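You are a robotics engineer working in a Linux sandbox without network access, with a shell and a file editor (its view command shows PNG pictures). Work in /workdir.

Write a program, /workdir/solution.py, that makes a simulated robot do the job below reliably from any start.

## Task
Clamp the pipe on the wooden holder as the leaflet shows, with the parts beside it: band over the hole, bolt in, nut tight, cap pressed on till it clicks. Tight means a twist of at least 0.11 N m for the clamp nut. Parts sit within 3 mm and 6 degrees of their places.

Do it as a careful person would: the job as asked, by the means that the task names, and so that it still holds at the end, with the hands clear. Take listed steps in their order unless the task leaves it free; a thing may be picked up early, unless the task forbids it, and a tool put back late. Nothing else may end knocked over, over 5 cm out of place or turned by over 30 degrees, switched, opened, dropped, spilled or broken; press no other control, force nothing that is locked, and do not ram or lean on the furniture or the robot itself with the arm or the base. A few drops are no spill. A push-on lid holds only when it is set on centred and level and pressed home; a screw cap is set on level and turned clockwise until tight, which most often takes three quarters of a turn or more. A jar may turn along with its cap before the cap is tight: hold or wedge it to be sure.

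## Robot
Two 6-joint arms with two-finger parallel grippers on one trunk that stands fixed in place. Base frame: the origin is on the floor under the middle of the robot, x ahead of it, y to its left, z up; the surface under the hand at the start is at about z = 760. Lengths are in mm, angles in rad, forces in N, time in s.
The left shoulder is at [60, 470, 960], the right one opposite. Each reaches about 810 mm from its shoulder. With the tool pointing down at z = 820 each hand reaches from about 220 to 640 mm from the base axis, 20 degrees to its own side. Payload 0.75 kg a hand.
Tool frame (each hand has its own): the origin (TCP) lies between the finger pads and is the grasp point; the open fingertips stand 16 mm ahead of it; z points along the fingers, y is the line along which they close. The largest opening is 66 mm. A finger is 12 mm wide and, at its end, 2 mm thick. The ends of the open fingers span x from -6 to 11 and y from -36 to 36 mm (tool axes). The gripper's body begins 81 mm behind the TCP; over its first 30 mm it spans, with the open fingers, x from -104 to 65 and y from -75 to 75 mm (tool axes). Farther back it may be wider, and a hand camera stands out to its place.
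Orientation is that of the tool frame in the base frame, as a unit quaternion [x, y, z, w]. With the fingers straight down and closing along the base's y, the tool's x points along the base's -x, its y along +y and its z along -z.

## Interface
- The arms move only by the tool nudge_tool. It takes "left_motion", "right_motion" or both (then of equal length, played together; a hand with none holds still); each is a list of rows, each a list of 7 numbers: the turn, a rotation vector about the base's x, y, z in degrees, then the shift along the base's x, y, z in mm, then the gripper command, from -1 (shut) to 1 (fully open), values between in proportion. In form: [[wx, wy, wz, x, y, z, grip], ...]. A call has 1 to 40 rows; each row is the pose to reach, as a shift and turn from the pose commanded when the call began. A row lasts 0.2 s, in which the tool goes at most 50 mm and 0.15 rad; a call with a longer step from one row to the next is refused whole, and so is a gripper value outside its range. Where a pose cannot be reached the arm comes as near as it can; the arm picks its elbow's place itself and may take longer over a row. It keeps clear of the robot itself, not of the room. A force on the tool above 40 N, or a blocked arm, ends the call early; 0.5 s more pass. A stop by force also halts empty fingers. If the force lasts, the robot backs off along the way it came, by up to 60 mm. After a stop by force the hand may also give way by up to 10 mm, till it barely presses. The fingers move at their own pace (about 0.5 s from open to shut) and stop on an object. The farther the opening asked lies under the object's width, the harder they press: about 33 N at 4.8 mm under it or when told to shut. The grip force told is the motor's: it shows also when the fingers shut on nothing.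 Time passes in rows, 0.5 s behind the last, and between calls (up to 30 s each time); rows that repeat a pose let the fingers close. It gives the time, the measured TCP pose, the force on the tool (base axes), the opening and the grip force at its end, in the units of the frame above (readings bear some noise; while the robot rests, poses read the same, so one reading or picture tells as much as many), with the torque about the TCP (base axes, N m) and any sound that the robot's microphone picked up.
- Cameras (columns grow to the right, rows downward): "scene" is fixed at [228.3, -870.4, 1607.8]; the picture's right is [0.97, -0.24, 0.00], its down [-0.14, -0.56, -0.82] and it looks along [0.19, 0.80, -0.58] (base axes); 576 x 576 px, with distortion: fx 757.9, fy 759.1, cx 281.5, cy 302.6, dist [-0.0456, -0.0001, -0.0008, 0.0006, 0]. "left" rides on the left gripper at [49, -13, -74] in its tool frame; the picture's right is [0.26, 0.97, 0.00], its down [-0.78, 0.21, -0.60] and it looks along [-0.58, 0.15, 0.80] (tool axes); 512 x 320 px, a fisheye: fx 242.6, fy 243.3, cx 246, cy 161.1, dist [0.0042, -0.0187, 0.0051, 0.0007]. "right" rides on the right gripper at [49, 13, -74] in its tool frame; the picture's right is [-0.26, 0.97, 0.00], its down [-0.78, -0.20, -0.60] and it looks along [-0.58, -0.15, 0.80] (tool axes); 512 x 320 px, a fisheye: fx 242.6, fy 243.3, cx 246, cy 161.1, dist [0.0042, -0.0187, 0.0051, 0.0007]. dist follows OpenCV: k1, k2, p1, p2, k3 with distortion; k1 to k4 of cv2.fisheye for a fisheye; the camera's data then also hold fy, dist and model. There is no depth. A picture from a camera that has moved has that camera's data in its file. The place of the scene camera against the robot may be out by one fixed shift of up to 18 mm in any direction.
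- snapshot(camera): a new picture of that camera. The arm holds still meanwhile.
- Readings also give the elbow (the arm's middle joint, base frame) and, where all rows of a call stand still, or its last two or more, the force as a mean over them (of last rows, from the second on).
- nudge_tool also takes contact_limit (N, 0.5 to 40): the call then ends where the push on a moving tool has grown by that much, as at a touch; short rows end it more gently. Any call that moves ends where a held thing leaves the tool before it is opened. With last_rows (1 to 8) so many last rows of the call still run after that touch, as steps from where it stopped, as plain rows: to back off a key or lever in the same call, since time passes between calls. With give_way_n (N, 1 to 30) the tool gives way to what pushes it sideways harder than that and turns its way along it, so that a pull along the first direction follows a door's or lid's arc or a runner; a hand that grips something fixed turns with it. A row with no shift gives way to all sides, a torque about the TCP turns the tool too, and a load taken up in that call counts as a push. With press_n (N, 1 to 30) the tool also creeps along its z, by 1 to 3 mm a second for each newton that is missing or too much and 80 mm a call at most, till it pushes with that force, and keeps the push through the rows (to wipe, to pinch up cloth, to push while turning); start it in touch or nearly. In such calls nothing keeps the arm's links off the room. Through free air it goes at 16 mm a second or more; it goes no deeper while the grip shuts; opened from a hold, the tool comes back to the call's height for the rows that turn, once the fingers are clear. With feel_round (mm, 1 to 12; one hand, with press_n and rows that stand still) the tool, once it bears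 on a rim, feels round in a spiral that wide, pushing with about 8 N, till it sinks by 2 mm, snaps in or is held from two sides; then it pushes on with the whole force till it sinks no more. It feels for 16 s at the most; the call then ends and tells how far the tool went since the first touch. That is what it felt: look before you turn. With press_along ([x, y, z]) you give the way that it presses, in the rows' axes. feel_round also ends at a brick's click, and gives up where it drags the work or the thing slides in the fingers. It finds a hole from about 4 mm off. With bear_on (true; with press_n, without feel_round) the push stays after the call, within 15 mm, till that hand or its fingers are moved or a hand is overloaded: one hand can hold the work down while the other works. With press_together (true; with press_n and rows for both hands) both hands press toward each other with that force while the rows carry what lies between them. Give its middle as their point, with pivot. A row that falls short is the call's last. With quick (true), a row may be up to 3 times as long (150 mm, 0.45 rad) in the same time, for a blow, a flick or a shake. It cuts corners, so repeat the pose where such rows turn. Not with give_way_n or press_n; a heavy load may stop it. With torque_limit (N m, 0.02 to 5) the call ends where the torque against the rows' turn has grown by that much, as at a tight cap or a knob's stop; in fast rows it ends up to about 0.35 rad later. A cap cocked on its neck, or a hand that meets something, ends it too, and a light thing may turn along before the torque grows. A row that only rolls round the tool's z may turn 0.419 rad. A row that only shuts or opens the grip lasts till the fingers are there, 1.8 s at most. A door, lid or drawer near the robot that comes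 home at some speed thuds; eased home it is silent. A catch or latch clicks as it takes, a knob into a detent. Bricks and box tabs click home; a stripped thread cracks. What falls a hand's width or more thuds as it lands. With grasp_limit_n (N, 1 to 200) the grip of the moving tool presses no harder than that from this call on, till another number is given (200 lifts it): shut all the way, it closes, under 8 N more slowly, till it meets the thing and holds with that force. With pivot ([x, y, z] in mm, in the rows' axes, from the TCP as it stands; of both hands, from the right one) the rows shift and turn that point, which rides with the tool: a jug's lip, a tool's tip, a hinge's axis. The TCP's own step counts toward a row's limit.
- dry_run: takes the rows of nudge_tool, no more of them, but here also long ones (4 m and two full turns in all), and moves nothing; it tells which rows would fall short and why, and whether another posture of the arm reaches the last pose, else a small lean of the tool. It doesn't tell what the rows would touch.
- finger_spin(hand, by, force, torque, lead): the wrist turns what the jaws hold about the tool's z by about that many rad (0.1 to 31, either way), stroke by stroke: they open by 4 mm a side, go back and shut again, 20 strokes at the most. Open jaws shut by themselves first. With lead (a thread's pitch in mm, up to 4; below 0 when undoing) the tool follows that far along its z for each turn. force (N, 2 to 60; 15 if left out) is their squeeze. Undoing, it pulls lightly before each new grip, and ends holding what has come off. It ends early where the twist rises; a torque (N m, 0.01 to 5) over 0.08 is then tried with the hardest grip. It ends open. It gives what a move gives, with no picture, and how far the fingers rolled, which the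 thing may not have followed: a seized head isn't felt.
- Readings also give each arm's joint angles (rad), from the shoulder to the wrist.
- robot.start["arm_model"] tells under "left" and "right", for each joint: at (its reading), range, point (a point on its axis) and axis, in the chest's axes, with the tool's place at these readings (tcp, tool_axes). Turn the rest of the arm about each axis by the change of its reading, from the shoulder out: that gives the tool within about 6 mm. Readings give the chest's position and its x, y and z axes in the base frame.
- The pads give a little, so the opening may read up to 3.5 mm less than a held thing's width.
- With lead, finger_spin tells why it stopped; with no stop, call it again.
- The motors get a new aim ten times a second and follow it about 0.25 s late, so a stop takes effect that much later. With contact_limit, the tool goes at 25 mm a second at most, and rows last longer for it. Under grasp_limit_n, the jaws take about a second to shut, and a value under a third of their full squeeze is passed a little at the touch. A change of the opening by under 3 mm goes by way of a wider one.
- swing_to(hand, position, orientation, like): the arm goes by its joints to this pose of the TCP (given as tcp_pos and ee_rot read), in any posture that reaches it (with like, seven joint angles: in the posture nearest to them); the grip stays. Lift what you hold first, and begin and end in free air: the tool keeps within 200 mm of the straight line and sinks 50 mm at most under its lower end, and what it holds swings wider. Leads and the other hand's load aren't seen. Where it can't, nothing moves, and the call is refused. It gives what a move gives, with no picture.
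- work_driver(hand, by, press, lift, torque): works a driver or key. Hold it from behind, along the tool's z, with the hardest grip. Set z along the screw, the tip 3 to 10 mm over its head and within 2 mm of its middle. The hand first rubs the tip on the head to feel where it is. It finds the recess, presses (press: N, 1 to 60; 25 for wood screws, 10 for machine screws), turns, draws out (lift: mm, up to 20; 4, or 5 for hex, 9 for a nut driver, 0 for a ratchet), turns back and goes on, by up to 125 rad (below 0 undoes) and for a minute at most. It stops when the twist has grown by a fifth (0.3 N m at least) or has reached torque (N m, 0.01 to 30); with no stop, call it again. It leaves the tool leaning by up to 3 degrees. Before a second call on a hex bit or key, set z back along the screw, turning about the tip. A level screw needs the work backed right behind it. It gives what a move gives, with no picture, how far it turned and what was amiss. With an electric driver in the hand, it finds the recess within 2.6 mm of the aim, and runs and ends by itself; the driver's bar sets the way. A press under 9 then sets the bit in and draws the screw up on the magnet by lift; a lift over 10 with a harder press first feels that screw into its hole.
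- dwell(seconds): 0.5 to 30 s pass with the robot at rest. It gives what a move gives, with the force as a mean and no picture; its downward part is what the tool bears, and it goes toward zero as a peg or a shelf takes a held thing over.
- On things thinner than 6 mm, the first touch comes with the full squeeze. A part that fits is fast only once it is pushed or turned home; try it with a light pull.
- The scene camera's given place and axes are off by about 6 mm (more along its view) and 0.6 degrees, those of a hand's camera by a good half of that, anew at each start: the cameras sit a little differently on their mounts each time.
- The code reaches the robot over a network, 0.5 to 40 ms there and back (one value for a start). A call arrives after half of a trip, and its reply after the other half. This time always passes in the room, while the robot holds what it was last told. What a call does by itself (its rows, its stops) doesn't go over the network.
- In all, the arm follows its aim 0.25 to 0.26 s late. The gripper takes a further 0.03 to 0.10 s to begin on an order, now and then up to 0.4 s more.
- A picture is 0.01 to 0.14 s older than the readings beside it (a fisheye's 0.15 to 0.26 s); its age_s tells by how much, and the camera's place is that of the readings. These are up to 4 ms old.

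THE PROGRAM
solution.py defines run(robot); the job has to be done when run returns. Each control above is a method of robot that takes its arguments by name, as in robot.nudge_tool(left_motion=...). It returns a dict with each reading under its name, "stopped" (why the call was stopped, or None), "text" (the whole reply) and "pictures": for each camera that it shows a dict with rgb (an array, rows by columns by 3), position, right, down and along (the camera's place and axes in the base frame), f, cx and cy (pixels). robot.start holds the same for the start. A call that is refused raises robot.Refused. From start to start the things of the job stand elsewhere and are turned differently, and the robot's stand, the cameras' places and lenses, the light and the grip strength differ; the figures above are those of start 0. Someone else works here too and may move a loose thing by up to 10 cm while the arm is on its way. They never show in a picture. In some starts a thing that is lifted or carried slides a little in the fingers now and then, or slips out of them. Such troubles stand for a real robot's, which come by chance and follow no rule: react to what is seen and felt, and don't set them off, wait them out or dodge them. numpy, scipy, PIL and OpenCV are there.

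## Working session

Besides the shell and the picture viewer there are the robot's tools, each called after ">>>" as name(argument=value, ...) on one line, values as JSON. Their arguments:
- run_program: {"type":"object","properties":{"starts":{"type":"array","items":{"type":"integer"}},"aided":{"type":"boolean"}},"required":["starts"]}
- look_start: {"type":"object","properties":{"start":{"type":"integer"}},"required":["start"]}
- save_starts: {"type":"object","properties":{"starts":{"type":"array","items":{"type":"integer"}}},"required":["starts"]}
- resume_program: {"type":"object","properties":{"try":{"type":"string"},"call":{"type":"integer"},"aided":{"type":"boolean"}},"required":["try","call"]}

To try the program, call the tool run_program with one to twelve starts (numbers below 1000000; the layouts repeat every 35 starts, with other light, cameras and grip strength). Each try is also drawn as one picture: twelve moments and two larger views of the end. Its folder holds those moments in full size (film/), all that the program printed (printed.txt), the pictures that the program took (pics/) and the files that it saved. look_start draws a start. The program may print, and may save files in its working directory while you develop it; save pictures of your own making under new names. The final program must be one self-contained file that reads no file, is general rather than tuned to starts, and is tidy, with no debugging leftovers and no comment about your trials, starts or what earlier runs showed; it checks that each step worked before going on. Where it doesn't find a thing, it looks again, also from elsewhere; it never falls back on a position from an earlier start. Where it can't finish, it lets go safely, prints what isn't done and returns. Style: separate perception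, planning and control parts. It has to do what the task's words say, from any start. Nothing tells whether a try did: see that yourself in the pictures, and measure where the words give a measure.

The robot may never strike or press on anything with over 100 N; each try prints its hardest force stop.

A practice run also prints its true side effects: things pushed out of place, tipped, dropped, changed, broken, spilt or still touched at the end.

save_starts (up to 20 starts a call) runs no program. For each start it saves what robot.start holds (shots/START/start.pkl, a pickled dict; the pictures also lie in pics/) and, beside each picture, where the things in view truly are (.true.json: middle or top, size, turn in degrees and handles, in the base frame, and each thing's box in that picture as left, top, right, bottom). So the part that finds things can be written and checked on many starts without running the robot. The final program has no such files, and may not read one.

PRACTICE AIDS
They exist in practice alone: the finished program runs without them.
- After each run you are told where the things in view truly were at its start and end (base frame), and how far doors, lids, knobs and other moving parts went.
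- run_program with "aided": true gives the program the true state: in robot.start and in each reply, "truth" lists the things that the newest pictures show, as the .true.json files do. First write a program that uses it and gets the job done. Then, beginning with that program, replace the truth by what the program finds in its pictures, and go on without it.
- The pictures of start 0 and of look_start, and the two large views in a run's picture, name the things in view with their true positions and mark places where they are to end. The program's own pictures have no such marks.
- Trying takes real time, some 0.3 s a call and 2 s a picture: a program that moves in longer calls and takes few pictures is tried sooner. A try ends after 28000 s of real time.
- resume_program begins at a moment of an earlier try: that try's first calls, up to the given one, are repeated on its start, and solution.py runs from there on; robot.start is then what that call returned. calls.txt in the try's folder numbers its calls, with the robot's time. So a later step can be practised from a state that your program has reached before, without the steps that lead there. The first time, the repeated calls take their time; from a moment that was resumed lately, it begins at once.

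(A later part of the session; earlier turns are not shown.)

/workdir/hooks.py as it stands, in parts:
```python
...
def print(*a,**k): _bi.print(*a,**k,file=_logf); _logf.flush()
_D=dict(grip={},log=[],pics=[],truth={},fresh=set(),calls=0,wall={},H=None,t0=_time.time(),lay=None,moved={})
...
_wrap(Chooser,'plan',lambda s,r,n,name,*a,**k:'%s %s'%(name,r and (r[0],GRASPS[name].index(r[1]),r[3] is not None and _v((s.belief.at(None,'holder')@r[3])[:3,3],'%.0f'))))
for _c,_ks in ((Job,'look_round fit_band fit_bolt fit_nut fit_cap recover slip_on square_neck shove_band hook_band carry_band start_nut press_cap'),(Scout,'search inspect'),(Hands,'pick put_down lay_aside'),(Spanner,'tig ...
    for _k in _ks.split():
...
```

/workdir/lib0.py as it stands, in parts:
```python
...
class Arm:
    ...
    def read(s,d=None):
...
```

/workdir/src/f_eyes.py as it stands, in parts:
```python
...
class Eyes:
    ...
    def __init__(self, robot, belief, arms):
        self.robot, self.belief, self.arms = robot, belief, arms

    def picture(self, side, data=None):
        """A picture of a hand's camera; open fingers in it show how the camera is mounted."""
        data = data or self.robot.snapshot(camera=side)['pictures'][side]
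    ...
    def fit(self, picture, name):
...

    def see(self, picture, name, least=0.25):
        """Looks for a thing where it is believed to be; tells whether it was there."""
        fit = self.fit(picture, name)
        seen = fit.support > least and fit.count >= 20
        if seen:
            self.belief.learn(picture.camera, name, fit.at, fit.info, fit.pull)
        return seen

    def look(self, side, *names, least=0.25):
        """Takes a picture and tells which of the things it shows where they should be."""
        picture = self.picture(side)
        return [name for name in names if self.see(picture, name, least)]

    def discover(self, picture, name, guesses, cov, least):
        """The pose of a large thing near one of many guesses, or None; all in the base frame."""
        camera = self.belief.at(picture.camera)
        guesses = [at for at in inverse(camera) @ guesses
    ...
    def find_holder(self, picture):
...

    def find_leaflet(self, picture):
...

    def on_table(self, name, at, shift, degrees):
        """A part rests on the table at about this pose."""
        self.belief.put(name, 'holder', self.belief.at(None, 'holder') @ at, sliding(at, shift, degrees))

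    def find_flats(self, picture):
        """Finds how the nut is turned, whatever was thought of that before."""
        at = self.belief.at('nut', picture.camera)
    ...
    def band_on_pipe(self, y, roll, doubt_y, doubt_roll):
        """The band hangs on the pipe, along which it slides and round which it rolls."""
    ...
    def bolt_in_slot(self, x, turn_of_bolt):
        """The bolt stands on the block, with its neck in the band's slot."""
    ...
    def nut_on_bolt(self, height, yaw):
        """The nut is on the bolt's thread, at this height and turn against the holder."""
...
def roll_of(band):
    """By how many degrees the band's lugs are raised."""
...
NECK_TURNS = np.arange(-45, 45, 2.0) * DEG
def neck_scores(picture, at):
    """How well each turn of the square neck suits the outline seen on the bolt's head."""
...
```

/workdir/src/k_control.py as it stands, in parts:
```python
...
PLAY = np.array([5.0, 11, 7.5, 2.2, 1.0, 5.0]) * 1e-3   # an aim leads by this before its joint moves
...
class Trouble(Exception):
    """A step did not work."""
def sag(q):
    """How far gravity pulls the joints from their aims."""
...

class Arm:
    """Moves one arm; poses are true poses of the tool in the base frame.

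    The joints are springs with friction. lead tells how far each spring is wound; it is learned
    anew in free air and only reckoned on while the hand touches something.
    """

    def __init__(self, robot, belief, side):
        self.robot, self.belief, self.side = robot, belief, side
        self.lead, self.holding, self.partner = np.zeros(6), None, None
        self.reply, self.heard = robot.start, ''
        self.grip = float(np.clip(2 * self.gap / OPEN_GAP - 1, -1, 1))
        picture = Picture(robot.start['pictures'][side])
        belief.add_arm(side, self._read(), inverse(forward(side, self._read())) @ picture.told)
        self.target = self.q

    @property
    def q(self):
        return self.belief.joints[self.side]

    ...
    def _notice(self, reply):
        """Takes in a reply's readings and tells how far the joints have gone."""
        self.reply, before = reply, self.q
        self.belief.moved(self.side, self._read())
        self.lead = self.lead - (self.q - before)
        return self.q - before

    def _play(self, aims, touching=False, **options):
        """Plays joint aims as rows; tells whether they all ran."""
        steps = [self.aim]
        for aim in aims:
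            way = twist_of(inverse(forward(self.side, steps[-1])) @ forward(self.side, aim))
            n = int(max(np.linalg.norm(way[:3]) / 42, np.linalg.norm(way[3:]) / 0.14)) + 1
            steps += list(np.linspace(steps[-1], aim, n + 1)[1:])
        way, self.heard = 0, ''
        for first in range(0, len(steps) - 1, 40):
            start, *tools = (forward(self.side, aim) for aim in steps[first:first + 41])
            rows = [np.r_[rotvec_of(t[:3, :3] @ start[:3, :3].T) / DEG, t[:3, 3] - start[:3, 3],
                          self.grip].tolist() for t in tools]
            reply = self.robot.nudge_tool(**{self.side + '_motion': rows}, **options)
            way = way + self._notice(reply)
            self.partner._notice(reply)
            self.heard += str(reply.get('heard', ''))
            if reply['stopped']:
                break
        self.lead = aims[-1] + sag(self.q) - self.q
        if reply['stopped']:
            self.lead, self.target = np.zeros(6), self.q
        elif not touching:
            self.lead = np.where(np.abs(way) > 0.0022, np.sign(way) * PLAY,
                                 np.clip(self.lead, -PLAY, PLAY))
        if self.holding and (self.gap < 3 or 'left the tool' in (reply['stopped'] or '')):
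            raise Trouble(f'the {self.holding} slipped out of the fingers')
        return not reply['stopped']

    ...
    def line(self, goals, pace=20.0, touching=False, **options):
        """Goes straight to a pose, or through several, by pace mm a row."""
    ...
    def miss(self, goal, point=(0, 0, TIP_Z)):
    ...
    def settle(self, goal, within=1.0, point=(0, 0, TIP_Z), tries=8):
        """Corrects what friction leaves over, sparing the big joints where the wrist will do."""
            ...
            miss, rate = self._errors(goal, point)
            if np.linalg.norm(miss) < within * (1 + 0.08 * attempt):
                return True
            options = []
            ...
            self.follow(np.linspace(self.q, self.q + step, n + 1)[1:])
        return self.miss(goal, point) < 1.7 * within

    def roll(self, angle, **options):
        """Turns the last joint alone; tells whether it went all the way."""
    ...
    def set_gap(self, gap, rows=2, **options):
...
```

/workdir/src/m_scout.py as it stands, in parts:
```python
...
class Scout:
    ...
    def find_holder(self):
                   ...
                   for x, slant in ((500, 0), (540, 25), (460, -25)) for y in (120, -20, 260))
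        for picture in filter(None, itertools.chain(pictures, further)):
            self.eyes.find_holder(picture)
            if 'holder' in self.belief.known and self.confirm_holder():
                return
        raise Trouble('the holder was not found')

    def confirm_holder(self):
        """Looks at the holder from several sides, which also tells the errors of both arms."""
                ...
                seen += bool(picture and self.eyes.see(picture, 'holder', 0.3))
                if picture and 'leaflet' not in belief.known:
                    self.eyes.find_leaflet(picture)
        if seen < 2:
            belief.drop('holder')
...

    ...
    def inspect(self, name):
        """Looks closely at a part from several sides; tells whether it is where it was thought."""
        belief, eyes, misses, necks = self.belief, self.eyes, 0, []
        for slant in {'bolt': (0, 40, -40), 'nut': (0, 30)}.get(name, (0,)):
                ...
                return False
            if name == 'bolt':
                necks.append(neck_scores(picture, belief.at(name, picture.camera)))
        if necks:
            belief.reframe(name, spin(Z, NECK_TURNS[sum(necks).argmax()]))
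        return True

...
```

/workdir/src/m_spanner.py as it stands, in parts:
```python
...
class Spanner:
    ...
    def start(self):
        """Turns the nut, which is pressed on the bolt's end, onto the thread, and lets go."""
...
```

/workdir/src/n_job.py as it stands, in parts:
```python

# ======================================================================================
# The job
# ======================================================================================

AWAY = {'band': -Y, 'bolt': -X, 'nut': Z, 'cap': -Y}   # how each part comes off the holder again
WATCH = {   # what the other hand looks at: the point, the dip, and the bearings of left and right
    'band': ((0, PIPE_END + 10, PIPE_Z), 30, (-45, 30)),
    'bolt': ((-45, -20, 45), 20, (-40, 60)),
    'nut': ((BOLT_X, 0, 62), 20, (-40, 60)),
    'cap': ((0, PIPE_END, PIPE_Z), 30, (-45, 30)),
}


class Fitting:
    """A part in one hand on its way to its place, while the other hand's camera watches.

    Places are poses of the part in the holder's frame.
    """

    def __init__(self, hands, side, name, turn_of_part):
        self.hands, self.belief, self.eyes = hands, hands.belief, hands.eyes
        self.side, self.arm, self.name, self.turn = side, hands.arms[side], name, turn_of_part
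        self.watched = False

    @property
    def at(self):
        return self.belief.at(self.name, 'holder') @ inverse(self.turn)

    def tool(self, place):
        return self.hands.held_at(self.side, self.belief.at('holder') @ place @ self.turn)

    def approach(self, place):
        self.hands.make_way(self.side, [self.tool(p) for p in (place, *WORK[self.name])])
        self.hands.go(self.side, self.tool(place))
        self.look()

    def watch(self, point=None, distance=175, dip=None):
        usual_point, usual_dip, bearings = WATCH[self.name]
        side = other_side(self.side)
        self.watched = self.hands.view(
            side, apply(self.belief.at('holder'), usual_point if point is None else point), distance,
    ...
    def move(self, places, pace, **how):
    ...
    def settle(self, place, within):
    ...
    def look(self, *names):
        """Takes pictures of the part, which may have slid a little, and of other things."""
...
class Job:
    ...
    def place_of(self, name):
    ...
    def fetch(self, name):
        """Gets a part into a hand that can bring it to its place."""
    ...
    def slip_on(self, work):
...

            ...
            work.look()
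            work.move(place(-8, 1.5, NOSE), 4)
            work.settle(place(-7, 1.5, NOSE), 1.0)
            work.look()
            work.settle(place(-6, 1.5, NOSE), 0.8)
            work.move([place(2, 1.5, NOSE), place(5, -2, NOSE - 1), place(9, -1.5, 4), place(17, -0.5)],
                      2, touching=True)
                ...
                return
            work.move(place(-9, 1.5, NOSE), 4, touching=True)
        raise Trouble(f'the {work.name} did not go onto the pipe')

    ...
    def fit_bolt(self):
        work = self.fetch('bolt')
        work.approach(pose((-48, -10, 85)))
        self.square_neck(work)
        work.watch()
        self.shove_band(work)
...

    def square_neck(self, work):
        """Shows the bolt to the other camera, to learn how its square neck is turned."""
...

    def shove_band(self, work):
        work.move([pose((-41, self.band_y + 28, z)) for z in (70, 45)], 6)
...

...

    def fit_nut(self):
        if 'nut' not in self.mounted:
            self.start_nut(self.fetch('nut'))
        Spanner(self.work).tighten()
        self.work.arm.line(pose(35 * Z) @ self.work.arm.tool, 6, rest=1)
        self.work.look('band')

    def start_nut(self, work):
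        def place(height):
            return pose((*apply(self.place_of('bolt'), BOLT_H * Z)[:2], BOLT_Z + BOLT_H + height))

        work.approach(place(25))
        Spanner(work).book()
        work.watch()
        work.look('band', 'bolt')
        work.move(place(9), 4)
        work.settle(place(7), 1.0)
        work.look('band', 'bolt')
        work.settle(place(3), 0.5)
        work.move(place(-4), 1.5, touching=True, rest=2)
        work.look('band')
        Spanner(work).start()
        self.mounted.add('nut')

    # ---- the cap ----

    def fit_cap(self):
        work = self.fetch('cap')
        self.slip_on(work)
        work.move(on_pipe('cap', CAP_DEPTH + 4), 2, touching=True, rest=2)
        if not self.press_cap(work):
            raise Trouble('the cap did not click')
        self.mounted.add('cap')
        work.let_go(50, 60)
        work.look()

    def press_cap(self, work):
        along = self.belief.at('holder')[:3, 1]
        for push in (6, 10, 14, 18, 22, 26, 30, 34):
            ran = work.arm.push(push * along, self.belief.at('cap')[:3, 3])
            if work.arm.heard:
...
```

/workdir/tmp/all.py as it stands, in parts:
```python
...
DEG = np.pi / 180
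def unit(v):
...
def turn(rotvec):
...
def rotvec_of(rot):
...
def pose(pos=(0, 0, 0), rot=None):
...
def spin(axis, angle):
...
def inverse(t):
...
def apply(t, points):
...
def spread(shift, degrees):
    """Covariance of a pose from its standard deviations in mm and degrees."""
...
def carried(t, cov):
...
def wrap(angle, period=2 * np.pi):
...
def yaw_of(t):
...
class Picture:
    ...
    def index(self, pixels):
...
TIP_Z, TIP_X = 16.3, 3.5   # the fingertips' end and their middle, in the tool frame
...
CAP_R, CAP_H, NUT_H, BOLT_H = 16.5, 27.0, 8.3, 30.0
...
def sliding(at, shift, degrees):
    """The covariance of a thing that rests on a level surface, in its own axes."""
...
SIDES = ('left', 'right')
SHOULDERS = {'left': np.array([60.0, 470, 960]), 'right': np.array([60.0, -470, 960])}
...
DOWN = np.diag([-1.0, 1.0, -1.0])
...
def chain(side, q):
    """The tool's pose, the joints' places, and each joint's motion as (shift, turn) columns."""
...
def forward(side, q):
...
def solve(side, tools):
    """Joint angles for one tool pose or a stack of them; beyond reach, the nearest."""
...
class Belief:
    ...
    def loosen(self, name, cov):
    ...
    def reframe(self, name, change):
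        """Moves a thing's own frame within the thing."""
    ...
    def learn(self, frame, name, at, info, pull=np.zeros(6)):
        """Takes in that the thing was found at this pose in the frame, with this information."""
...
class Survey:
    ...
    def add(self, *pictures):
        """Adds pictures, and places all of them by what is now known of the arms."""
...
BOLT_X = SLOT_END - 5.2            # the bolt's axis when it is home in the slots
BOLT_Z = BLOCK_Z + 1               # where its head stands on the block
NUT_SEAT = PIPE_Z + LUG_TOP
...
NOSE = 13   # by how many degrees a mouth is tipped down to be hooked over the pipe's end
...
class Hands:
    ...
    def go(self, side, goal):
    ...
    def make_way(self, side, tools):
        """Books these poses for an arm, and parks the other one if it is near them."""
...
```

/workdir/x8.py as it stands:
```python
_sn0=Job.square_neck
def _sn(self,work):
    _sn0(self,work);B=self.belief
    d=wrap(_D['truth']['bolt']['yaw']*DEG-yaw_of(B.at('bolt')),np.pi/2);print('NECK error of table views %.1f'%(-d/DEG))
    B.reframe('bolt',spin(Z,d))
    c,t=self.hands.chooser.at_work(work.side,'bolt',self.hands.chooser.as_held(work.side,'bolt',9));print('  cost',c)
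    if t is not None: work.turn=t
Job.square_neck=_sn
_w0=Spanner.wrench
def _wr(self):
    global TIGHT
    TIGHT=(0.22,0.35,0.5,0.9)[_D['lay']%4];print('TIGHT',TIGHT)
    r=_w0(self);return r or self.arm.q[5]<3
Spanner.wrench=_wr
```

View /workdir/tmp/a.png

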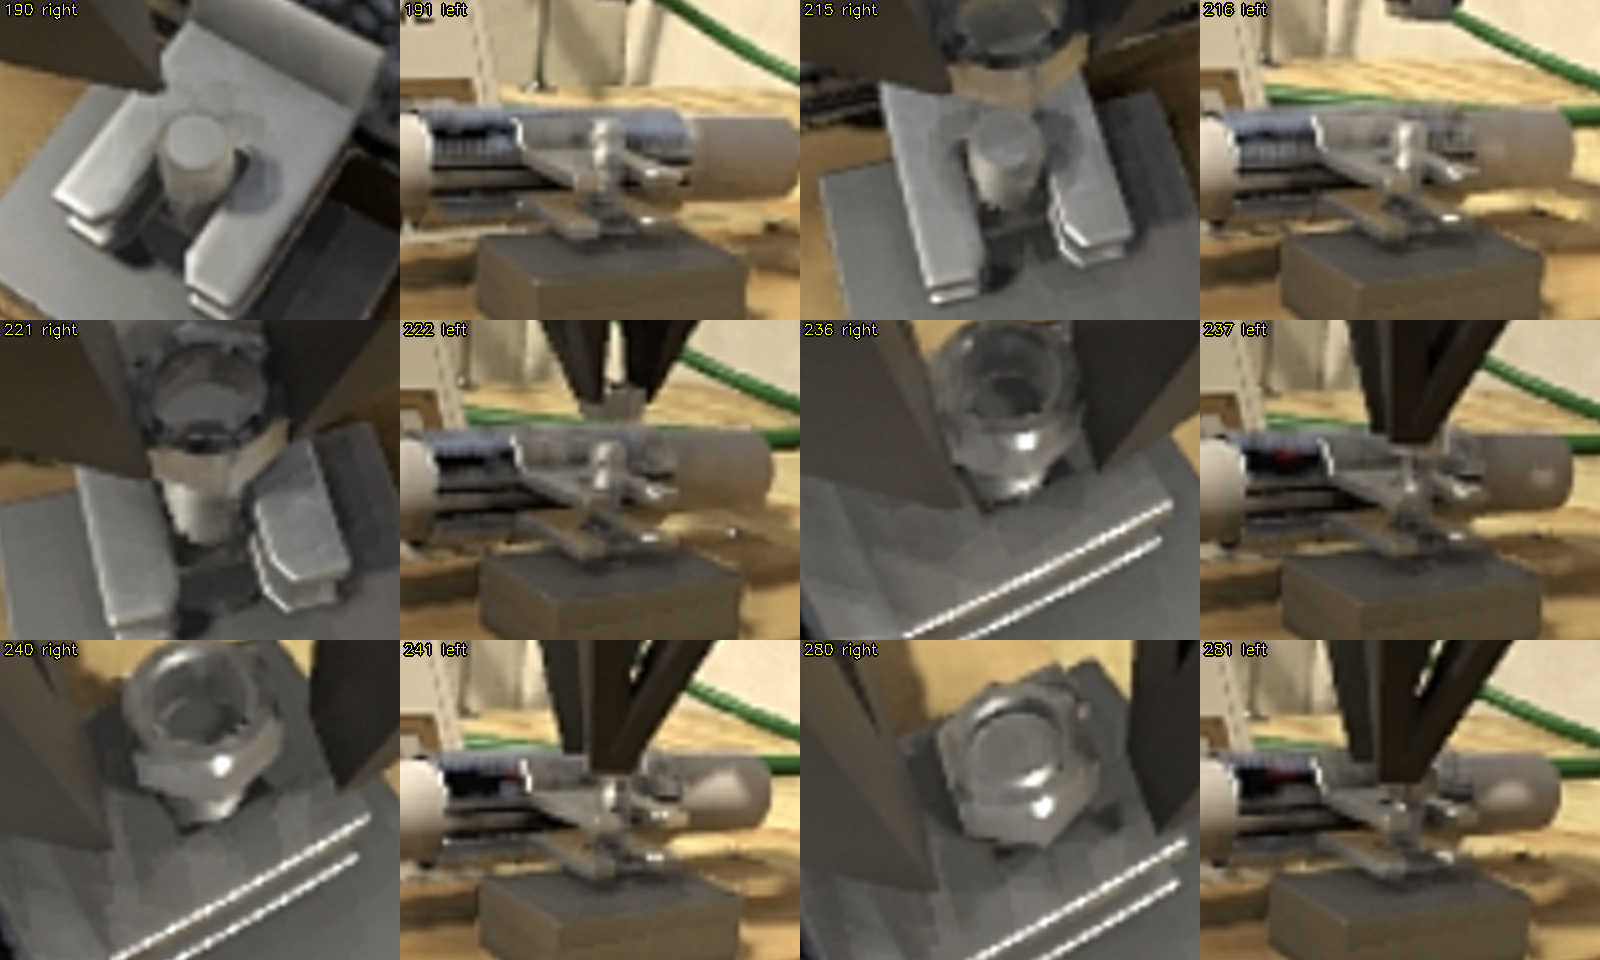

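View /workdir/start0/pics/000_left.png

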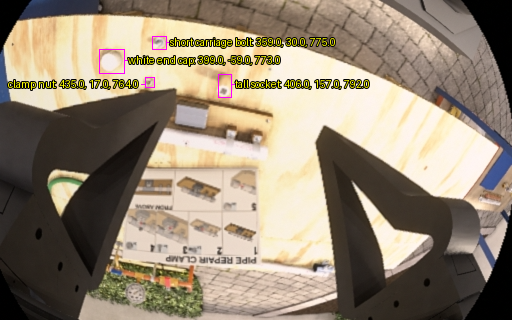

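View /workdir/start0/pics/000_scene.png

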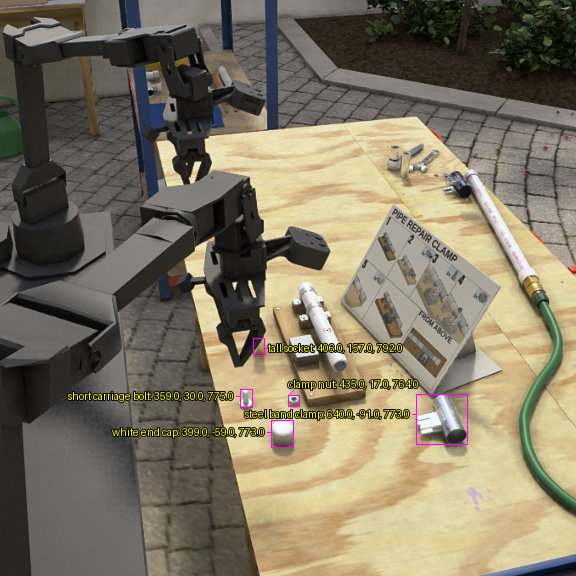

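```bash
cd /workdir; ./py tmp/c1.py 018_start33 346 374 | cut -c1-200; RAW=1 SC=4 COLS=4 ./py show.py runs/018_start33 350,351,357,358,365,366,369,370 "holder:(0,-80,50)"
```

```text
346 snap {'camera': 'left'}
347 r 4 last [ 0.9  0.3 -0.4 -5.1 11.9 -7.2 -1. ] {} 
     q [ 0.394  0.719  1.499  0.93   1.045 -1.564] tcp [467.6, -149.9, 822.9] F [1.2, -0.2, 2.6] M [-0.08, 0.08, 0.03] gap 32.0 t 619.0
348 r 1 last [ 0.8 -1.8 -1.2  7.7  1.7 17.2 -1. ] {} 
     q [ 0.394  0.717  1.499  0.939  1.035 -1.56 ] tcp [469.9, -148.9, 823.8] F [4.3, 1.6, -4.8] M [-0.01, -0.02, 0.07] gap 32.0 t 619.7
349 r 1 last [ 0.  -1.1  0.3  2.3 -0.7  5.4 -1. ] {} 
     q [ 0.394  0.709  1.499  0.941  1.031 -1.559] tcp [471.6, -148.3, 828.6] F [3.0, 0.4, -4.3] M [-0.03, 0.05, 0.02] gap 32.0 t 620.4
350 snap {'camera': 'right'}
351 snap {'camera': 'left'}
352 r 1 last [ 0.5 -0.1  0.3 -0.2  0.7 -0.8 -1. ] {} 
     q [ 0.394  0.707  1.499  0.941  1.037 -1.571] tcp [471.4, -147.7, 829.9] F [-2.2, -0.4, -2.5] M [-0.14, -0.06, -0.07] gap 32.0 t 622.3
353 r 1 last [-0.4  0.4 -0.6  0.9 -0.6 -1.4 -1. ] {} 
     q [ 0.394  0.707  1.497  0.942  1.035 -1.564] tcp [472.3, -147.4, 830.5] F [-3.7, -2.1, -2.8] M [0.06, -0.1, -0.03] gap 32.0 t 623.1
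354 r 1 last [-0.4 -0.1  0.4 -1.6  1.7 -1.3 -1. ] {} 
     q [ 0.394  0.707  1.497  0.939  1.03  -1.562] tcp [472.9, -147.9, 829.9] F [1.5, 0.2, -2.6] M [0.11, 0.07, 0.04] gap 32.0 t 623.8
355 r 1 last [-0.2  0.2  0.3 -1.5  0.4 -0.5 -1. ] {} 
     q [ 0.4    0.705  1.496  0.925  1.031 -1.552] tcp [471.2, -147.9, 829.2] F [-3.9, -1.6, -2.8] M [0.07, -0.1, -0.03] gap 32.0 t 624.5
356 r 23 last [13.6  0.1  0.1  5.7 16.8 -9.7 -1. ] {} 
     q [ 0.337  0.784  1.499  1.187  1.091 -1.819] tcp [484.9, -147.0, 824.3] F [-8.4, -12.7, 5.3] M [-0.33, 0.03, 0.31] gap 32.0 t 629.8
357 snap {'camera': 'right'}
358 snap {'camera': 'left'}
359 r 8 last [-12.7  -0.8   0.1  -0.8 -18.9  17.8  -1. ] {} 
     q [ 0.387  0.703  1.491  0.939  1.049 -1.573] tcp [474.2, -150.3, 833.7] F [1.0, 0.0, -4.8] M [0.12, 0.06, 0.03] gap 32.0 t 632.8
360 snap {'camera': 'right'}
361 snap {'camera': 'left'}
362 r 3 last [ -0.3   1.3   0.   -2.8   0.4 -11.1  -1. ] {} 
     q [ 0.387  0.707  1.48   0.934  1.056 -1.562] tcp [475.2, -149.0, 835.5] F [-9.0, -3.4, 1.6] M [0.04, -0.09, -0.03] gap 32.0 t 634.7
363 r 1 last [ 0.2  0.9  0.5 -3.  -0.8 -6.8 -1. ] {} 
     q [ 0.389  0.714  1.477  0.934  1.058 -1.567] tcp [474.4, -149.2, 831.7] F [-2.5, -1.1, 3.2] M [-0.1, -0.04, -0.05] gap 32.0 t 635.4
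364 r 1 last [-1.3  0.4 -0.1 -2.6  0.8 -0.9 -1. ] {} 
     q [ 0.394  0.716  1.477  0.92   1.058 -1.548] tcp [472.1, -148.7, 829.3] F [-0.7, -0.5, 1.1] M [0.1, 0.03, 0.05] gap 32.0 t 636.2
365 snap {'camera': 'right'}
366 snap {'camera': 'left'}
367 r 1 last [-0.1  0.2 -0.2 -0.5  1.   0.8 -1. ] {} 
     q [ 0.398  0.716  1.478  0.92   1.054 -1.548] tcp [471.3, -147.6, 829.2] F [2.4, 0.6, 1.1] M [0.05, 0.05, 0.12] gap 32.0 t 637.6
368 r 22 last [14.4 -0.6 -1.6  4.7 16.2 -9.  -1. ] {} 
     q [ 0.365  0.787  1.517  1.237  1.086 -1.833] tcp [474.5, -132.6, 823.2] F [-5.8, -5.6, 5.9] M [0.0, 0.06, 0.1] gap 32.0 t 642.5
369 snap {'camera': 'right'}
370 snap {'camera': 'left'}
371 r 5 last [ 0.5 -0.2  0.6 -1.3  9.9  1.9 -1. ] {} 
     q [ 0.374  0.791  1.513  1.246  1.08  -1.834] tcp [474.6, -128.4, 823.0] F [-7.9, -8.7, 6.1] M [-0.17, -0.01, 0.03] gap 32.0 t 645.1
372 r 6 last [  0.6   0.1   2.9 -20.2  20.3   7.8  -1. ] {} 
     q [ 0.374  0.791  1.513  1.248  1.08  -1.829] tcp [474.0, -127.9, 823.4] F [-2.6, -11.4, 1.2] M [-0.16, -0.09, -0.14] gap 32.0 t 646.8
373 r 6 last [  0.5   0.2   2.  -14.5  17.7   3.6  -1. ] {} 
     q [ 0.375  0.789  1.513  1.248  1.079 -1.827] tcp [474.0, -127.3, 823.6] F [4.6, -15.5, -1.3] M [-0.1, -0.01, 0.12] gap 32.0 t 648.6
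374 r 2 last [ -1.3   0.3  -5.7  35.4 -45.9  -8.2  -1. ] {} 
     q [ 0.375  0.791  1.511  1.248  1.079 -1.827] tcp [474.2, -127.3, 823.5] F [7.3, 3.4, -2.0] M [-0.16, -0.01, 0.17] gap 32.0 t 649.5
```

View /workdir/tmp/a.png

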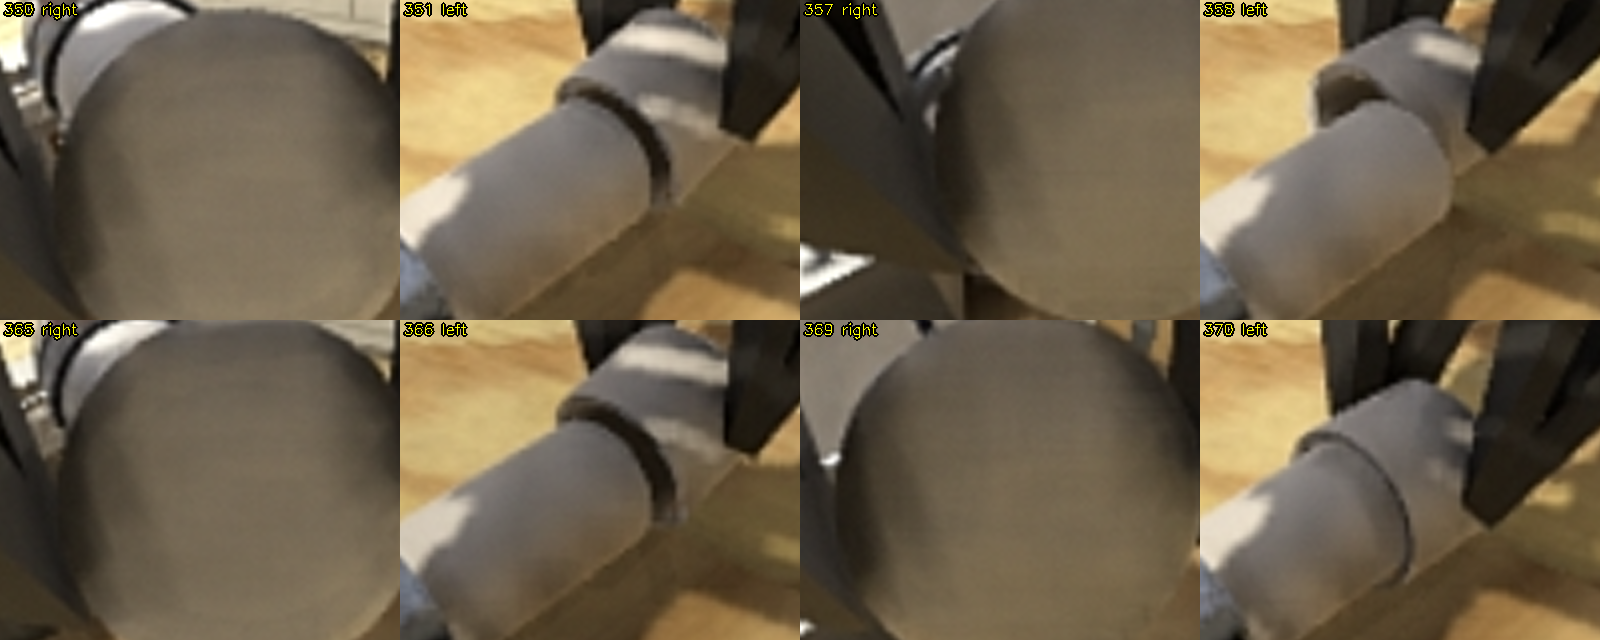

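```bash
cd /workdir; ./py tmp/c2.py 018_start33 right 310 380 | cut -c1-130 | awk 'NR%2==0'; for r in 017_start6 017_start33; do grep -n "stopped" runs/$r/log.txt | cut -c1-150; done
```

```text
311 1 aim [ 832.5  898.5  851.8   48.  1382.1 -598.3] aim-q [ -8.5  -9.5  20.8  27.  -22.9  -5.3] 
313 1 aim [ 832.   896.9  854.9   49.4 1379.1 -529.3] aim-q [ -9.  -11.1  23.9  26.4 -16.9  -5.3] 
315 2 aim [ 832.8  896.7  852.4   46.3 1375.2 -536.9] aim-q [ -8.2 -12.3  35.4  25.3 -32.8 -14.9] 
320 1 aim [ 832.8  852.8  776.1   46.2 1475.9 -537.7] aim-q [ -8.2 -35.2  36.1  27.2 -28.1 -13.7] 
323 1 aim [ 556.1  326.9 2074.6   43.8  732.3  -73.5] aim-q [-24.9  24.9  16.6  53.8 -38.7 -57.5] 
326 3 aim [ 515.   901.  1168.2   75.4 1761.9    2.7] aim-q [-19.   -1.   28.2  23.4 -36.1  -7.3] 
329 2 aim [ 524.8  927.6 1165.6   73.6 1724.6   12.5] aim-q [-13.2   7.6  29.6  22.6 -38.4 -10.5] 
331 1 aim [ 522.8  935.1 1162.    71.8 1732.6   11.7] aim-q [-15.2   8.1  26.   22.8 -35.4  -9.3] 
334 1 aim [ 514.3  903.9 1193.8   73.2 1702.7   21. ] aim-q [-21.7 -19.1  25.8  21.2 -32.3  -9. ] 
336 1 aim [ 515.8  910.7 1189.1   80.1 1696.8   15.9] aim-q [-20.2 -11.3  20.1  26.1 -34.2  -7.1] 
338 1 aim [ 514.7  910.8 1196.8   76.6 1700.6   20. ] aim-q [-19.3 -11.2  27.8  22.6 -34.4  -6. ] 
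340 6 aim [ 515.3  831.3 1196.5   77.5 1765.7   23. ] aim-q [-16.7 -23.7  23.5  26.5 -39.3  -5. ] 
347 4 aim [  389.2   749.4  1484.9   944.   1072.1 -1592.9] aim-q [ -4.8  30.4 -14.1  14.   27.1 -28.9] 
349 1 aim [  385.8   703.2  1483.3   943.8  1057.8 -1586.8] aim-q [ -8.2  -5.8 -15.7   2.8  26.8 -27.8] 
353 1 aim [  384.7   709.8  1481.1   948.7  1056.5 -1586.7] aim-q [ -9.3   2.8 -15.9   6.7  21.5 -22.7] 
355 1 aim [  393.2   711.5  1479.1   935.6  1058.3 -1580.1] aim-q [ -6.8   6.5 -16.9  10.6  27.3 -28.1] 
359 8 aim [  382.6   705.   1465.5   938.4  1075.5 -1590. ] aim-q [ -4.4   2.  -25.5  -0.6  26.5 -17. ] 
363 1 aim [  382.6   744.6  1464.5   948.6  1085.2 -1601.8] aim-q [ -6.4  30.6 -12.5  14.6  27.2 -34.8] 
367 1 aim [  393.6   737.9  1467.    926.8  1079.2 -1566.1] aim-q [ -4.4  21.9 -11.    6.8  25.2 -18.1] 
371 5 aim [  382.2   829.5  1473.5  1243.8  1110.8 -1846.9] aim-q [  8.2  38.5 -39.5  -2.2  30.8 -12.9] 
373 6 aim [  474.4   807.3  1486.2  1261.9  1120.1 -1844.1] aim-q [ 99.4  18.3 -26.8  13.9  41.1 -17.1] 
375 2 aim [  366.9   813.2  1494.6  1241.6  1114.5 -1842. ] aim-q [ -8.1  22.2 -20.4  -6.4  34.5 -15. ] 
380 40 aim [ 508.4 -339.7 1998.8   61.3 1472.1  508.2] aim-q [-23.6 -37.7  66.8  30.3 -52.9 -23.8] 
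224:  #209 nudge_tool:  | heard: snap stopped in row 4 (right hand): the force on the tool passed its limit at 40 N (the readings are from after the s
209:  #192 finger_spin:  | fingers rolled: 1.798 strokes: 5 stopped: the arm has no room for the strokes
214:  #195 finger_spin:  | fingers rolled: 0.052 strokes: 3 stopped: the arm has no room for the strokes
219:  #198 finger_spin:  | fingers rolled: 0.017 strokes: 1 stopped: the grip shut on nothing
224:  #201 finger_spin:  | fingers rolled: 0.0 strokes: 0 stopped: the jaws are shut, and hold nothing
229:  #204 finger_spin:  | fingers rolled: 0.0 strokes: 0 stopped: the jaws are shut, and hold nothing
234:  #207 finger_spin:  | fingers rolled: 0.0 strokes: 0 stopped: the jaws are shut, and hold nothing
239:  #210 finger_spin:  | fingers rolled: 0.0 strokes: 0 stopped: the jaws are shut, and hold nothing
244:  #213 finger_spin:  | fingers rolled: 0.0 strokes: 0 stopped: the jaws are shut, and hold nothing
311:  #274 nudge_tool:  | stopped in row 3 (right hand): the force on the tool passed its limit at 40 N (the readings are from after the stop); the co
```

```bash
cd /workdir
RAW=1 SC=5 COLS=3 ./py show.py runs/018_start33 126,128,130 "bolt:(0,0,10)"; cp tmp/a.png tmp/b1.png; RAW=1 SC=5 COLS=3 ./py show.py runs/018_start0 145,147,149 "bolt:(0,0,10)"; python3 -c "
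import cv2,numpy as np
cv2.imwrite('/workdir/tmp/a.png',np.vstack([cv2.imread('/workdir/tmp/b1.png'),cv2.imread('/workdir/tmp/a.png')]))"
```

```text
(no output)
```

View /workdir/tmp/a.png

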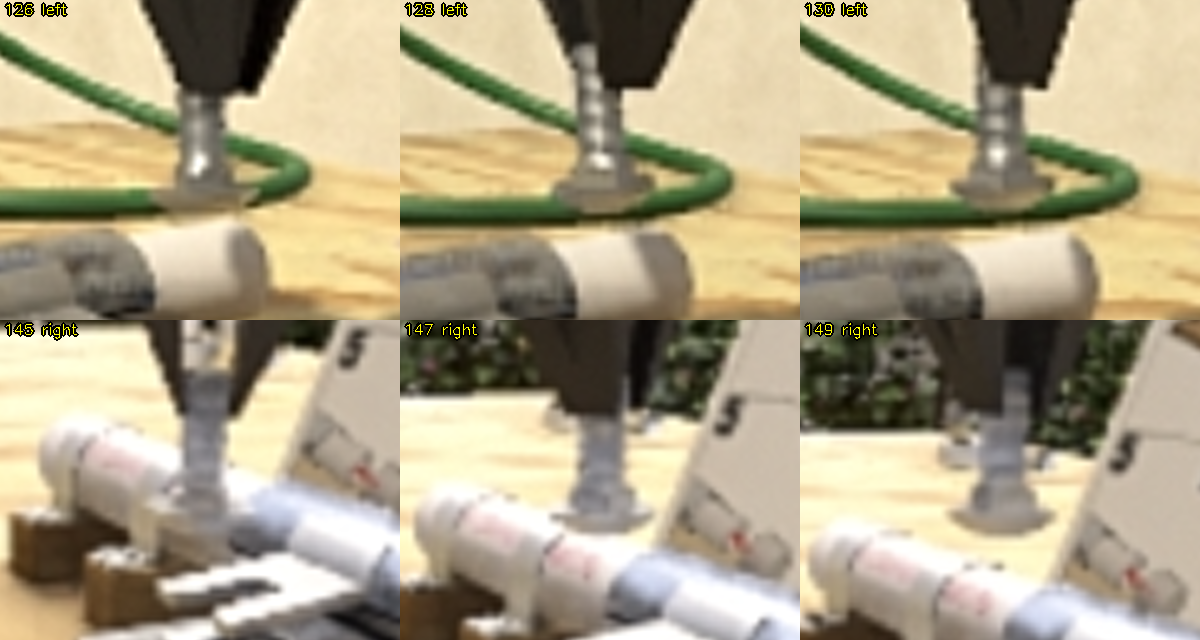

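```bash
cd /workdir; cp -r src tmp/src_018; python3 - <<'E'
import re
def sub(f,a,b,n=1):
    s=open(f).read(); assert s.count(a)>=1,(f,a); open(f,'w').write(s.replace(a,b,n))
f='src/k_control.py'
sub(f,'''class Arm:
''','''def dragged(q, aims):
    """Where friction leaves the joints after a list of aims, and how far each has gone in all."""
    gone = np.zeros(6)
    for aim in aims:
        before, q = q, np.clip(q, aim + sag(q) - PLAY, aim + sag(q) + PLAY)
        gone += np.abs(q - before)
    return q, gone


class Arm:
''')
sub(f,'''        self.target = self.q

    @property
    def q(self):''','''        self.target = self.q
        self.heading = DOWN   # the orientation that the arm was last told

    @property
    def q(self):''')
s=open(f).read()
a=s.index("        way, self.heard = 0, ''");b=s.index("        if self.holding and (self.gap < 3")
s=s[:a]+'''        before, self.heard = self.q, ''
        for first in range(0, len(steps) - 1, 40):
            start, *tools = (forward(self.side, aim) for aim in steps[first:first + 41])
            askew = self.heading @ start[:3, :3].T
            turns = [askew @ rotvec_of(t[:3, :3] @ start[:3, :3].T) for t in tools]
            rows = [np.r_[w / DEG, t[:3, 3] - start[:3, 3], self.grip].tolist() for w, t in zip(turns, tools)]
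            reply = self.robot.nudge_tool(**{self.side + '_motion': rows}, **options)
            self.heading = turn(turns[-1]) @ self.heading
            self._notice(reply)
            self.partner._notice(reply)
            self.heard += str(reply.get('heard') or '')
            if reply['stopped']:
                break
        self.lead = aims[-1] + sag(self.q) - self.q
        if reply['stopped']:
            self.lead, self.target = np.zeros(6), self.q
            self.heading = forward(self.side, self.aim)[:3, :3]
        elif not touching:
            expected, gone = dragged(before, steps)
            way = self.q - before
            self.lead = np.select([gone > np.abs(expected - before) + 0.005, np.abs(way) > 0.0022],
                                  [aims[-1] + sag(expected) - expected, np.sign(way) * PLAY],
                                  np.clip(self.lead, -PLAY, PLAY))
'''+s[b:]
s=s.replace('''        """Takes in a reply's readings and tells how far the joints have gone."""
''','').replace('''        self.lead = self.lead - (self.q - before)
        return self.q - before
''','''        self.lead = self.lead - (self.q - before)
''').replace("within * (1 + 0.08 * attempt)","within * (1 + 0.15 * attempt)").replace("< 1.7 * within","< 2 * within")
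open(f,'w').write(s)

f='src/f_eyes.py'
sub(f,'''        self.robot, self.belief, self.arms = robot, belief, arms

    def picture''','''        self.robot, self.belief, self.arms = robot, belief, arms
        self.necks = 0.0   # the votes of all pictures on the turn of the standing bolt's neck

    def picture''')
sub(f,'''            self.belief.learn(picture.camera, name, fit.at, fit.info, fit.pull)
        return seen
''','''            self.belief.learn(picture.camera, name, fit.at, fit.info, fit.pull)
            if name == 'bolt' and self.belief.parents[name] == 'holder':
                self.read_neck(picture)
        return seen

    def read_neck(self, picture):
        at = self.belief.at('bolt', 'holder')
        if at[2, 2] > 0.9:
            self.necks += neck_scores(picture, self.belief.at('holder', picture.camera) @ pose(at[:3, 3]))
            self.belief.reframe('bolt', spin(Z, wrap(NECK_TURNS[self.necks.argmax()] - yaw_of(at), np.pi / 2)))
''')
sub(f,'''at, sliding(at, shift, degrees))
''','''at, sliding(at, shift, degrees))
        if name == 'bolt':
            self.necks = 0.0
''')
f='src/m_scout.py'
sub(f,"belief, eyes, misses, necks = self.belief, self.eyes, 0, []","belief, eyes = self.belief, self.eyes")
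sub(f,'''            if name == 'bolt':
                necks.append(neck_scores(picture, belief.at(name, picture.camera)))
        if necks:
            belief.reframe(name, spin(Z, NECK_TURNS[sum(necks).argmax()]))
''','')
sub(f,'''        for picture in filter(None, itertools.chain(pictures, further)):
            self.eyes.find_holder(picture)
            if 'holder' in self.belief.known and self.confirm_holder():
                return
''','''        for picture in filter(None, itertools.chain(pictures, further)):
            self.eyes.find_holder(picture)
            if 'holder' in self.belief.known:
                self.eyes.find_leaflet(picture)
                if self.confirm_holder():
                    return
''')
sub(f,'''                if picture and 'leaflet' not in belief.known:
                    self.eyes.find_leaflet(picture)
''','''                if picture and 'leaflet' in belief.known:
                    self.eyes.see(picture, 'leaflet', 0.38)
                elif picture:
                    self.eyes.find_leaflet(picture)
''')

open('src/m_spanner.py','w').write('''
# ======================================================================================
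# Control: running the nut down with the fingers
# ======================================================================================

PITCH = 1.59
FLAT = np.pi / 3
THREAD_START = BOLT_Z + BOLT_H - 1.2   # the nut's height when it has just caught the thread
TIGHT = 0.19                           # N m beyond the wrist's own friction
WRIST_FRICTION = 0.08


class Spanner:
    """Turns the nut stroke by stroke with the last joint alone.

    The hand stays over the bolt's place with its fingertips just over the lug, so that every
    stroke also brings the band, which still slides freely, to its place.
    """

    def __init__(self, work):
        self.work, self.arm, self.belief = work, work.arm, work.belief
        self.lean = next((lean for lean in range(0, 14, 2)
                          if solve(work.side, self.stance(lean=lean))[2] > 0.6), 14)
        self.stroke = FLAT * (5 if self.lean < 3 else 3 if self.lean < 7 else 2)

    def stance(self, over=0.0, like=DOWN, lean=None):
        """The tool's pose for turning the nut, rolled like a given orientation."""
        spot = apply(self.belief.at('holder'), (BOLT_X - 0.7, 0, NUT_SEAT + 5.2 + over))
        across = unit(np.cross(Z, spot - SHOULDERS[self.arm.side]))
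        rot = turn(-across * (self.lean if lean is None else lean) * DEG) @ DOWN
        return pose(spot, rot) @ spin(Z, yaw_of(rot.T @ like)) @ pose((2.2 - TIP_Z) * Z)

    def book(self):
        """Keeps the other arm away from all that the hand sweeps."""
        self.work.hands.make_way(self.arm.side, self.stance(5) @ turns(8))

    @property
    def height(self):
        return self.belief.at('nut', 'holder')[2, 3]

    def take_hold(self):
        """Turns the open hand back, by whole flats, and closes it on the nut."""
        arm = self.arm
        arm.roll(-FLAT * np.round((arm.q[5] + self.stroke / 2) / FLAT - 0.3))
        goal = self.stance(like=arm.tool[:3, :3])
        if arm.miss(goal) > 4:
            arm.line(pose(1.5 * Z) @ goal, 2)
        arm.settle(goal, 1.2, tries=6)
        if not 11 < arm.set_gap(0, 6, grasp_limit_n=20) < 19:
            raise Trouble('the fingers did not find the nut')

    def release(self, turned):
        belief, eyes = self.belief, self.work.eyes
        height = max(NUT_SEAT, self.height - PITCH * turned / (2 * np.pi))
        self.arm.set_gap(25, grasp_limit_n=200)
        hand = belief.at(self.arm.side, 'holder')
        tip = apply(hand, (TIP_Z - 2) * Z)
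        eyes.band_on_pipe(tip[1], 0, 2, 1)
        eyes.bolt_in_slot(min(BOLT_X, tip[0]), np.eye(4))
        eyes.nut_on_bolt(height, yaw_of(hand @ pose(rot=DOWN)))
        self.work.look('band')

    def tighten(self):
        arm = self.arm
        for _ in range(int(18 * np.pi / self.stroke) + 4):
            self.take_hold()
            before = arm.q[5]
            free = arm.roll(min(self.stroke, 2.9 - before), torque_limit=0.1)
            tight = not free and arm.gap > 11 and self.height < NUT_SEAT + 3.5 and self.wrench()
            self.release(arm.q[5] - before)
            if tight:
                return
        raise Trouble('the nut did not get tight')

    def wrench(self):
        """Turns on by small steps with the hardest grip; tells whether the twist was reached."""
        arm = self.arm
        arm.set_gap(0, 3, grasp_limit_n=200)
        for _ in range(30):
            if arm.q[5] > 3.0:
                break
            arm.roll(2 * DEG)
            if arm.twist > TIGHT + WRIST_FRICTION:
                return True
        return False
''')

f='src/n_job.py'
s=open(f).read()
a=s.index("    def square_neck(");b=s.index("    def shove_band(")
s=s[:a]+s[b:]
s=s.replace("        self.square_neck(work)\n","")
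s=s.replace("work.approach(pose((-48, -10, 85)))","work.approach(pose((-43, self.band_y + 28, 82)))")
a=s.index("    def fit_nut(");b=s.index("    # ---- the cap ----")
s=s[:a]+'''    def fit_nut(self):
        if 'nut' in self.mounted:
            work = self.reach_for_nut()
        else:
            work = self.fetch('nut')
            self.start_nut(work)
        Spanner(work).tighten()
        work.arm.line(pose(35 * Z) @ work.arm.tool, 6, rest=1)
        work.look('band')

    def reach_for_nut(self):
        """Brings an open hand over the nut, which is on the bolt already."""
        spanner = min((Spanner(Fitting(self.hands, side, 'nut', np.eye(4))) for side in SIDES),
                      key=lambda s: s.lean)
        self.work = work = spanner.work
        spanner.book()
        work.arm.set_gap(25, 1)
        self.hands.go(work.side, spanner.stance(25))
        work.watch()
        self.eyes.find_flats(self.eyes.picture(work.side))
        work.look('band')
        flats = turn(Z * wrap(yaw_of(self.belief.at('nut')), FLAT)) @ DOWN
        work.arm.line(spanner.stance(12, flats), 4)
        work.arm.settle(spanner.stance(10, flats), 1.2)
        return work

    def start_nut(self, work):
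        """Sets the nut on the bolt and turns it; if it has caught, it lifts the band's lugs."""
        def place(height):
            return pose((*apply(self.place_of('bolt'), BOLT_H * Z)[:2], BOLT_Z + BOLT_H + height))

        work.approach(place(25))
        Spanner(work).book()
        work.watch()
        for _ in range(4):
            self.belief.loosen('bolt', carried(inverse(pose(rot=self.belief.at('bolt', 'band')[:3, :3])),
                                               spread((1, 0, 0), 0)))
            work.move(place(14), 4)
            work.look('band', 'bolt')
            work.settle(place(8), 1.2)
            work.look('band', 'bolt')
            work.settle(place(4), 0.7)
            work.move(place(-4), 1.5, touching=True, rest=2)
            work.look('band')
            work.arm.roll(FLAT)
            work.turn = spin(Z, yaw_of(self.place_of('nut')))
            work.move(place(4.5), 1.5, touching=True, rest=2)
            self.eyes.band_on_pipe(self.band_y, 4, 1.5, 5)
            work.look('band')
            if roll_of(self.place_of('band')) > 3.5:
                break
            work.move(place(14), 4)
            work.move(place(14) @ spin(Z, FLAT), 10)
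            work.turn = spin(Z, yaw_of(self.place_of('nut')))
        else:
            raise Trouble('the nut did not catch the thread')
        work.move(pose((BOLT_X - 1, 0, THREAD_START - 1)), 1.5, touching=True, rest=1)
        work.arm.holding = None
        self.mounted.add('nut')
        self.eyes.nut_on_bolt(THREAD_START, yaw_of(self.place_of('nut')))
        Spanner(work).release(FLAT)

'''+s[b:]
s=s.replace('''            work.move(place(-8, 1.5, NOSE), 4)
            work.settle(place(-7, 1.5, NOSE), 1.0)
            work.look()
            work.settle(place(-6, 1.5, NOSE), 0.8)
            work.move([place(2, 1.5, NOSE), place(5, -2, NOSE - 1), place(9, -1.5, 4), place(17, -0.5)],''',
'''            work.move(place(-10, 2.6, NOSE), 4)
            work.settle(place(-8, 2.6, NOSE), 1.2)
            work.look()
            work.settle(place(-7, 2.6, NOSE), 0.8)
            work.move([place(1, 2.6, NOSE), place(3, -2.5, NOSE), place(8, -1.5, 4), place(16, -0.5)],''')
s=s.replace("work.move(place(-9, 1.5, NOSE), 4, touching=True)","work.move(place(-11, 2.6, NOSE), 4, touching=True)")
open(f,'w').write(s)
open('x8.py','w').write('''_w0=Spanner.wrench
def _wr(self):
    global TIGHT
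    TIGHT=(0.19,0.19,0.3,0.9)[_D['lay']%4];print('TIGHT',TIGHT)
    r=_w0(self);return r or self.arm.q[5]<3
Spanner.wrench=_wr
''')
E
sed -i 's/ square_neck//' hooks.py; sed -i "s/(Spanner,'tighten wrench')/(Spanner,'tighten wrench'),(Job,'reach_for_nut wriggle')/" hooks.py; python3 build.py hooks.py x8.py; ./py -c "
import pyflakes" 2>&1 | tail -1
```

```text
ModuleNotFoundError: No module named 'pyflakes'
```

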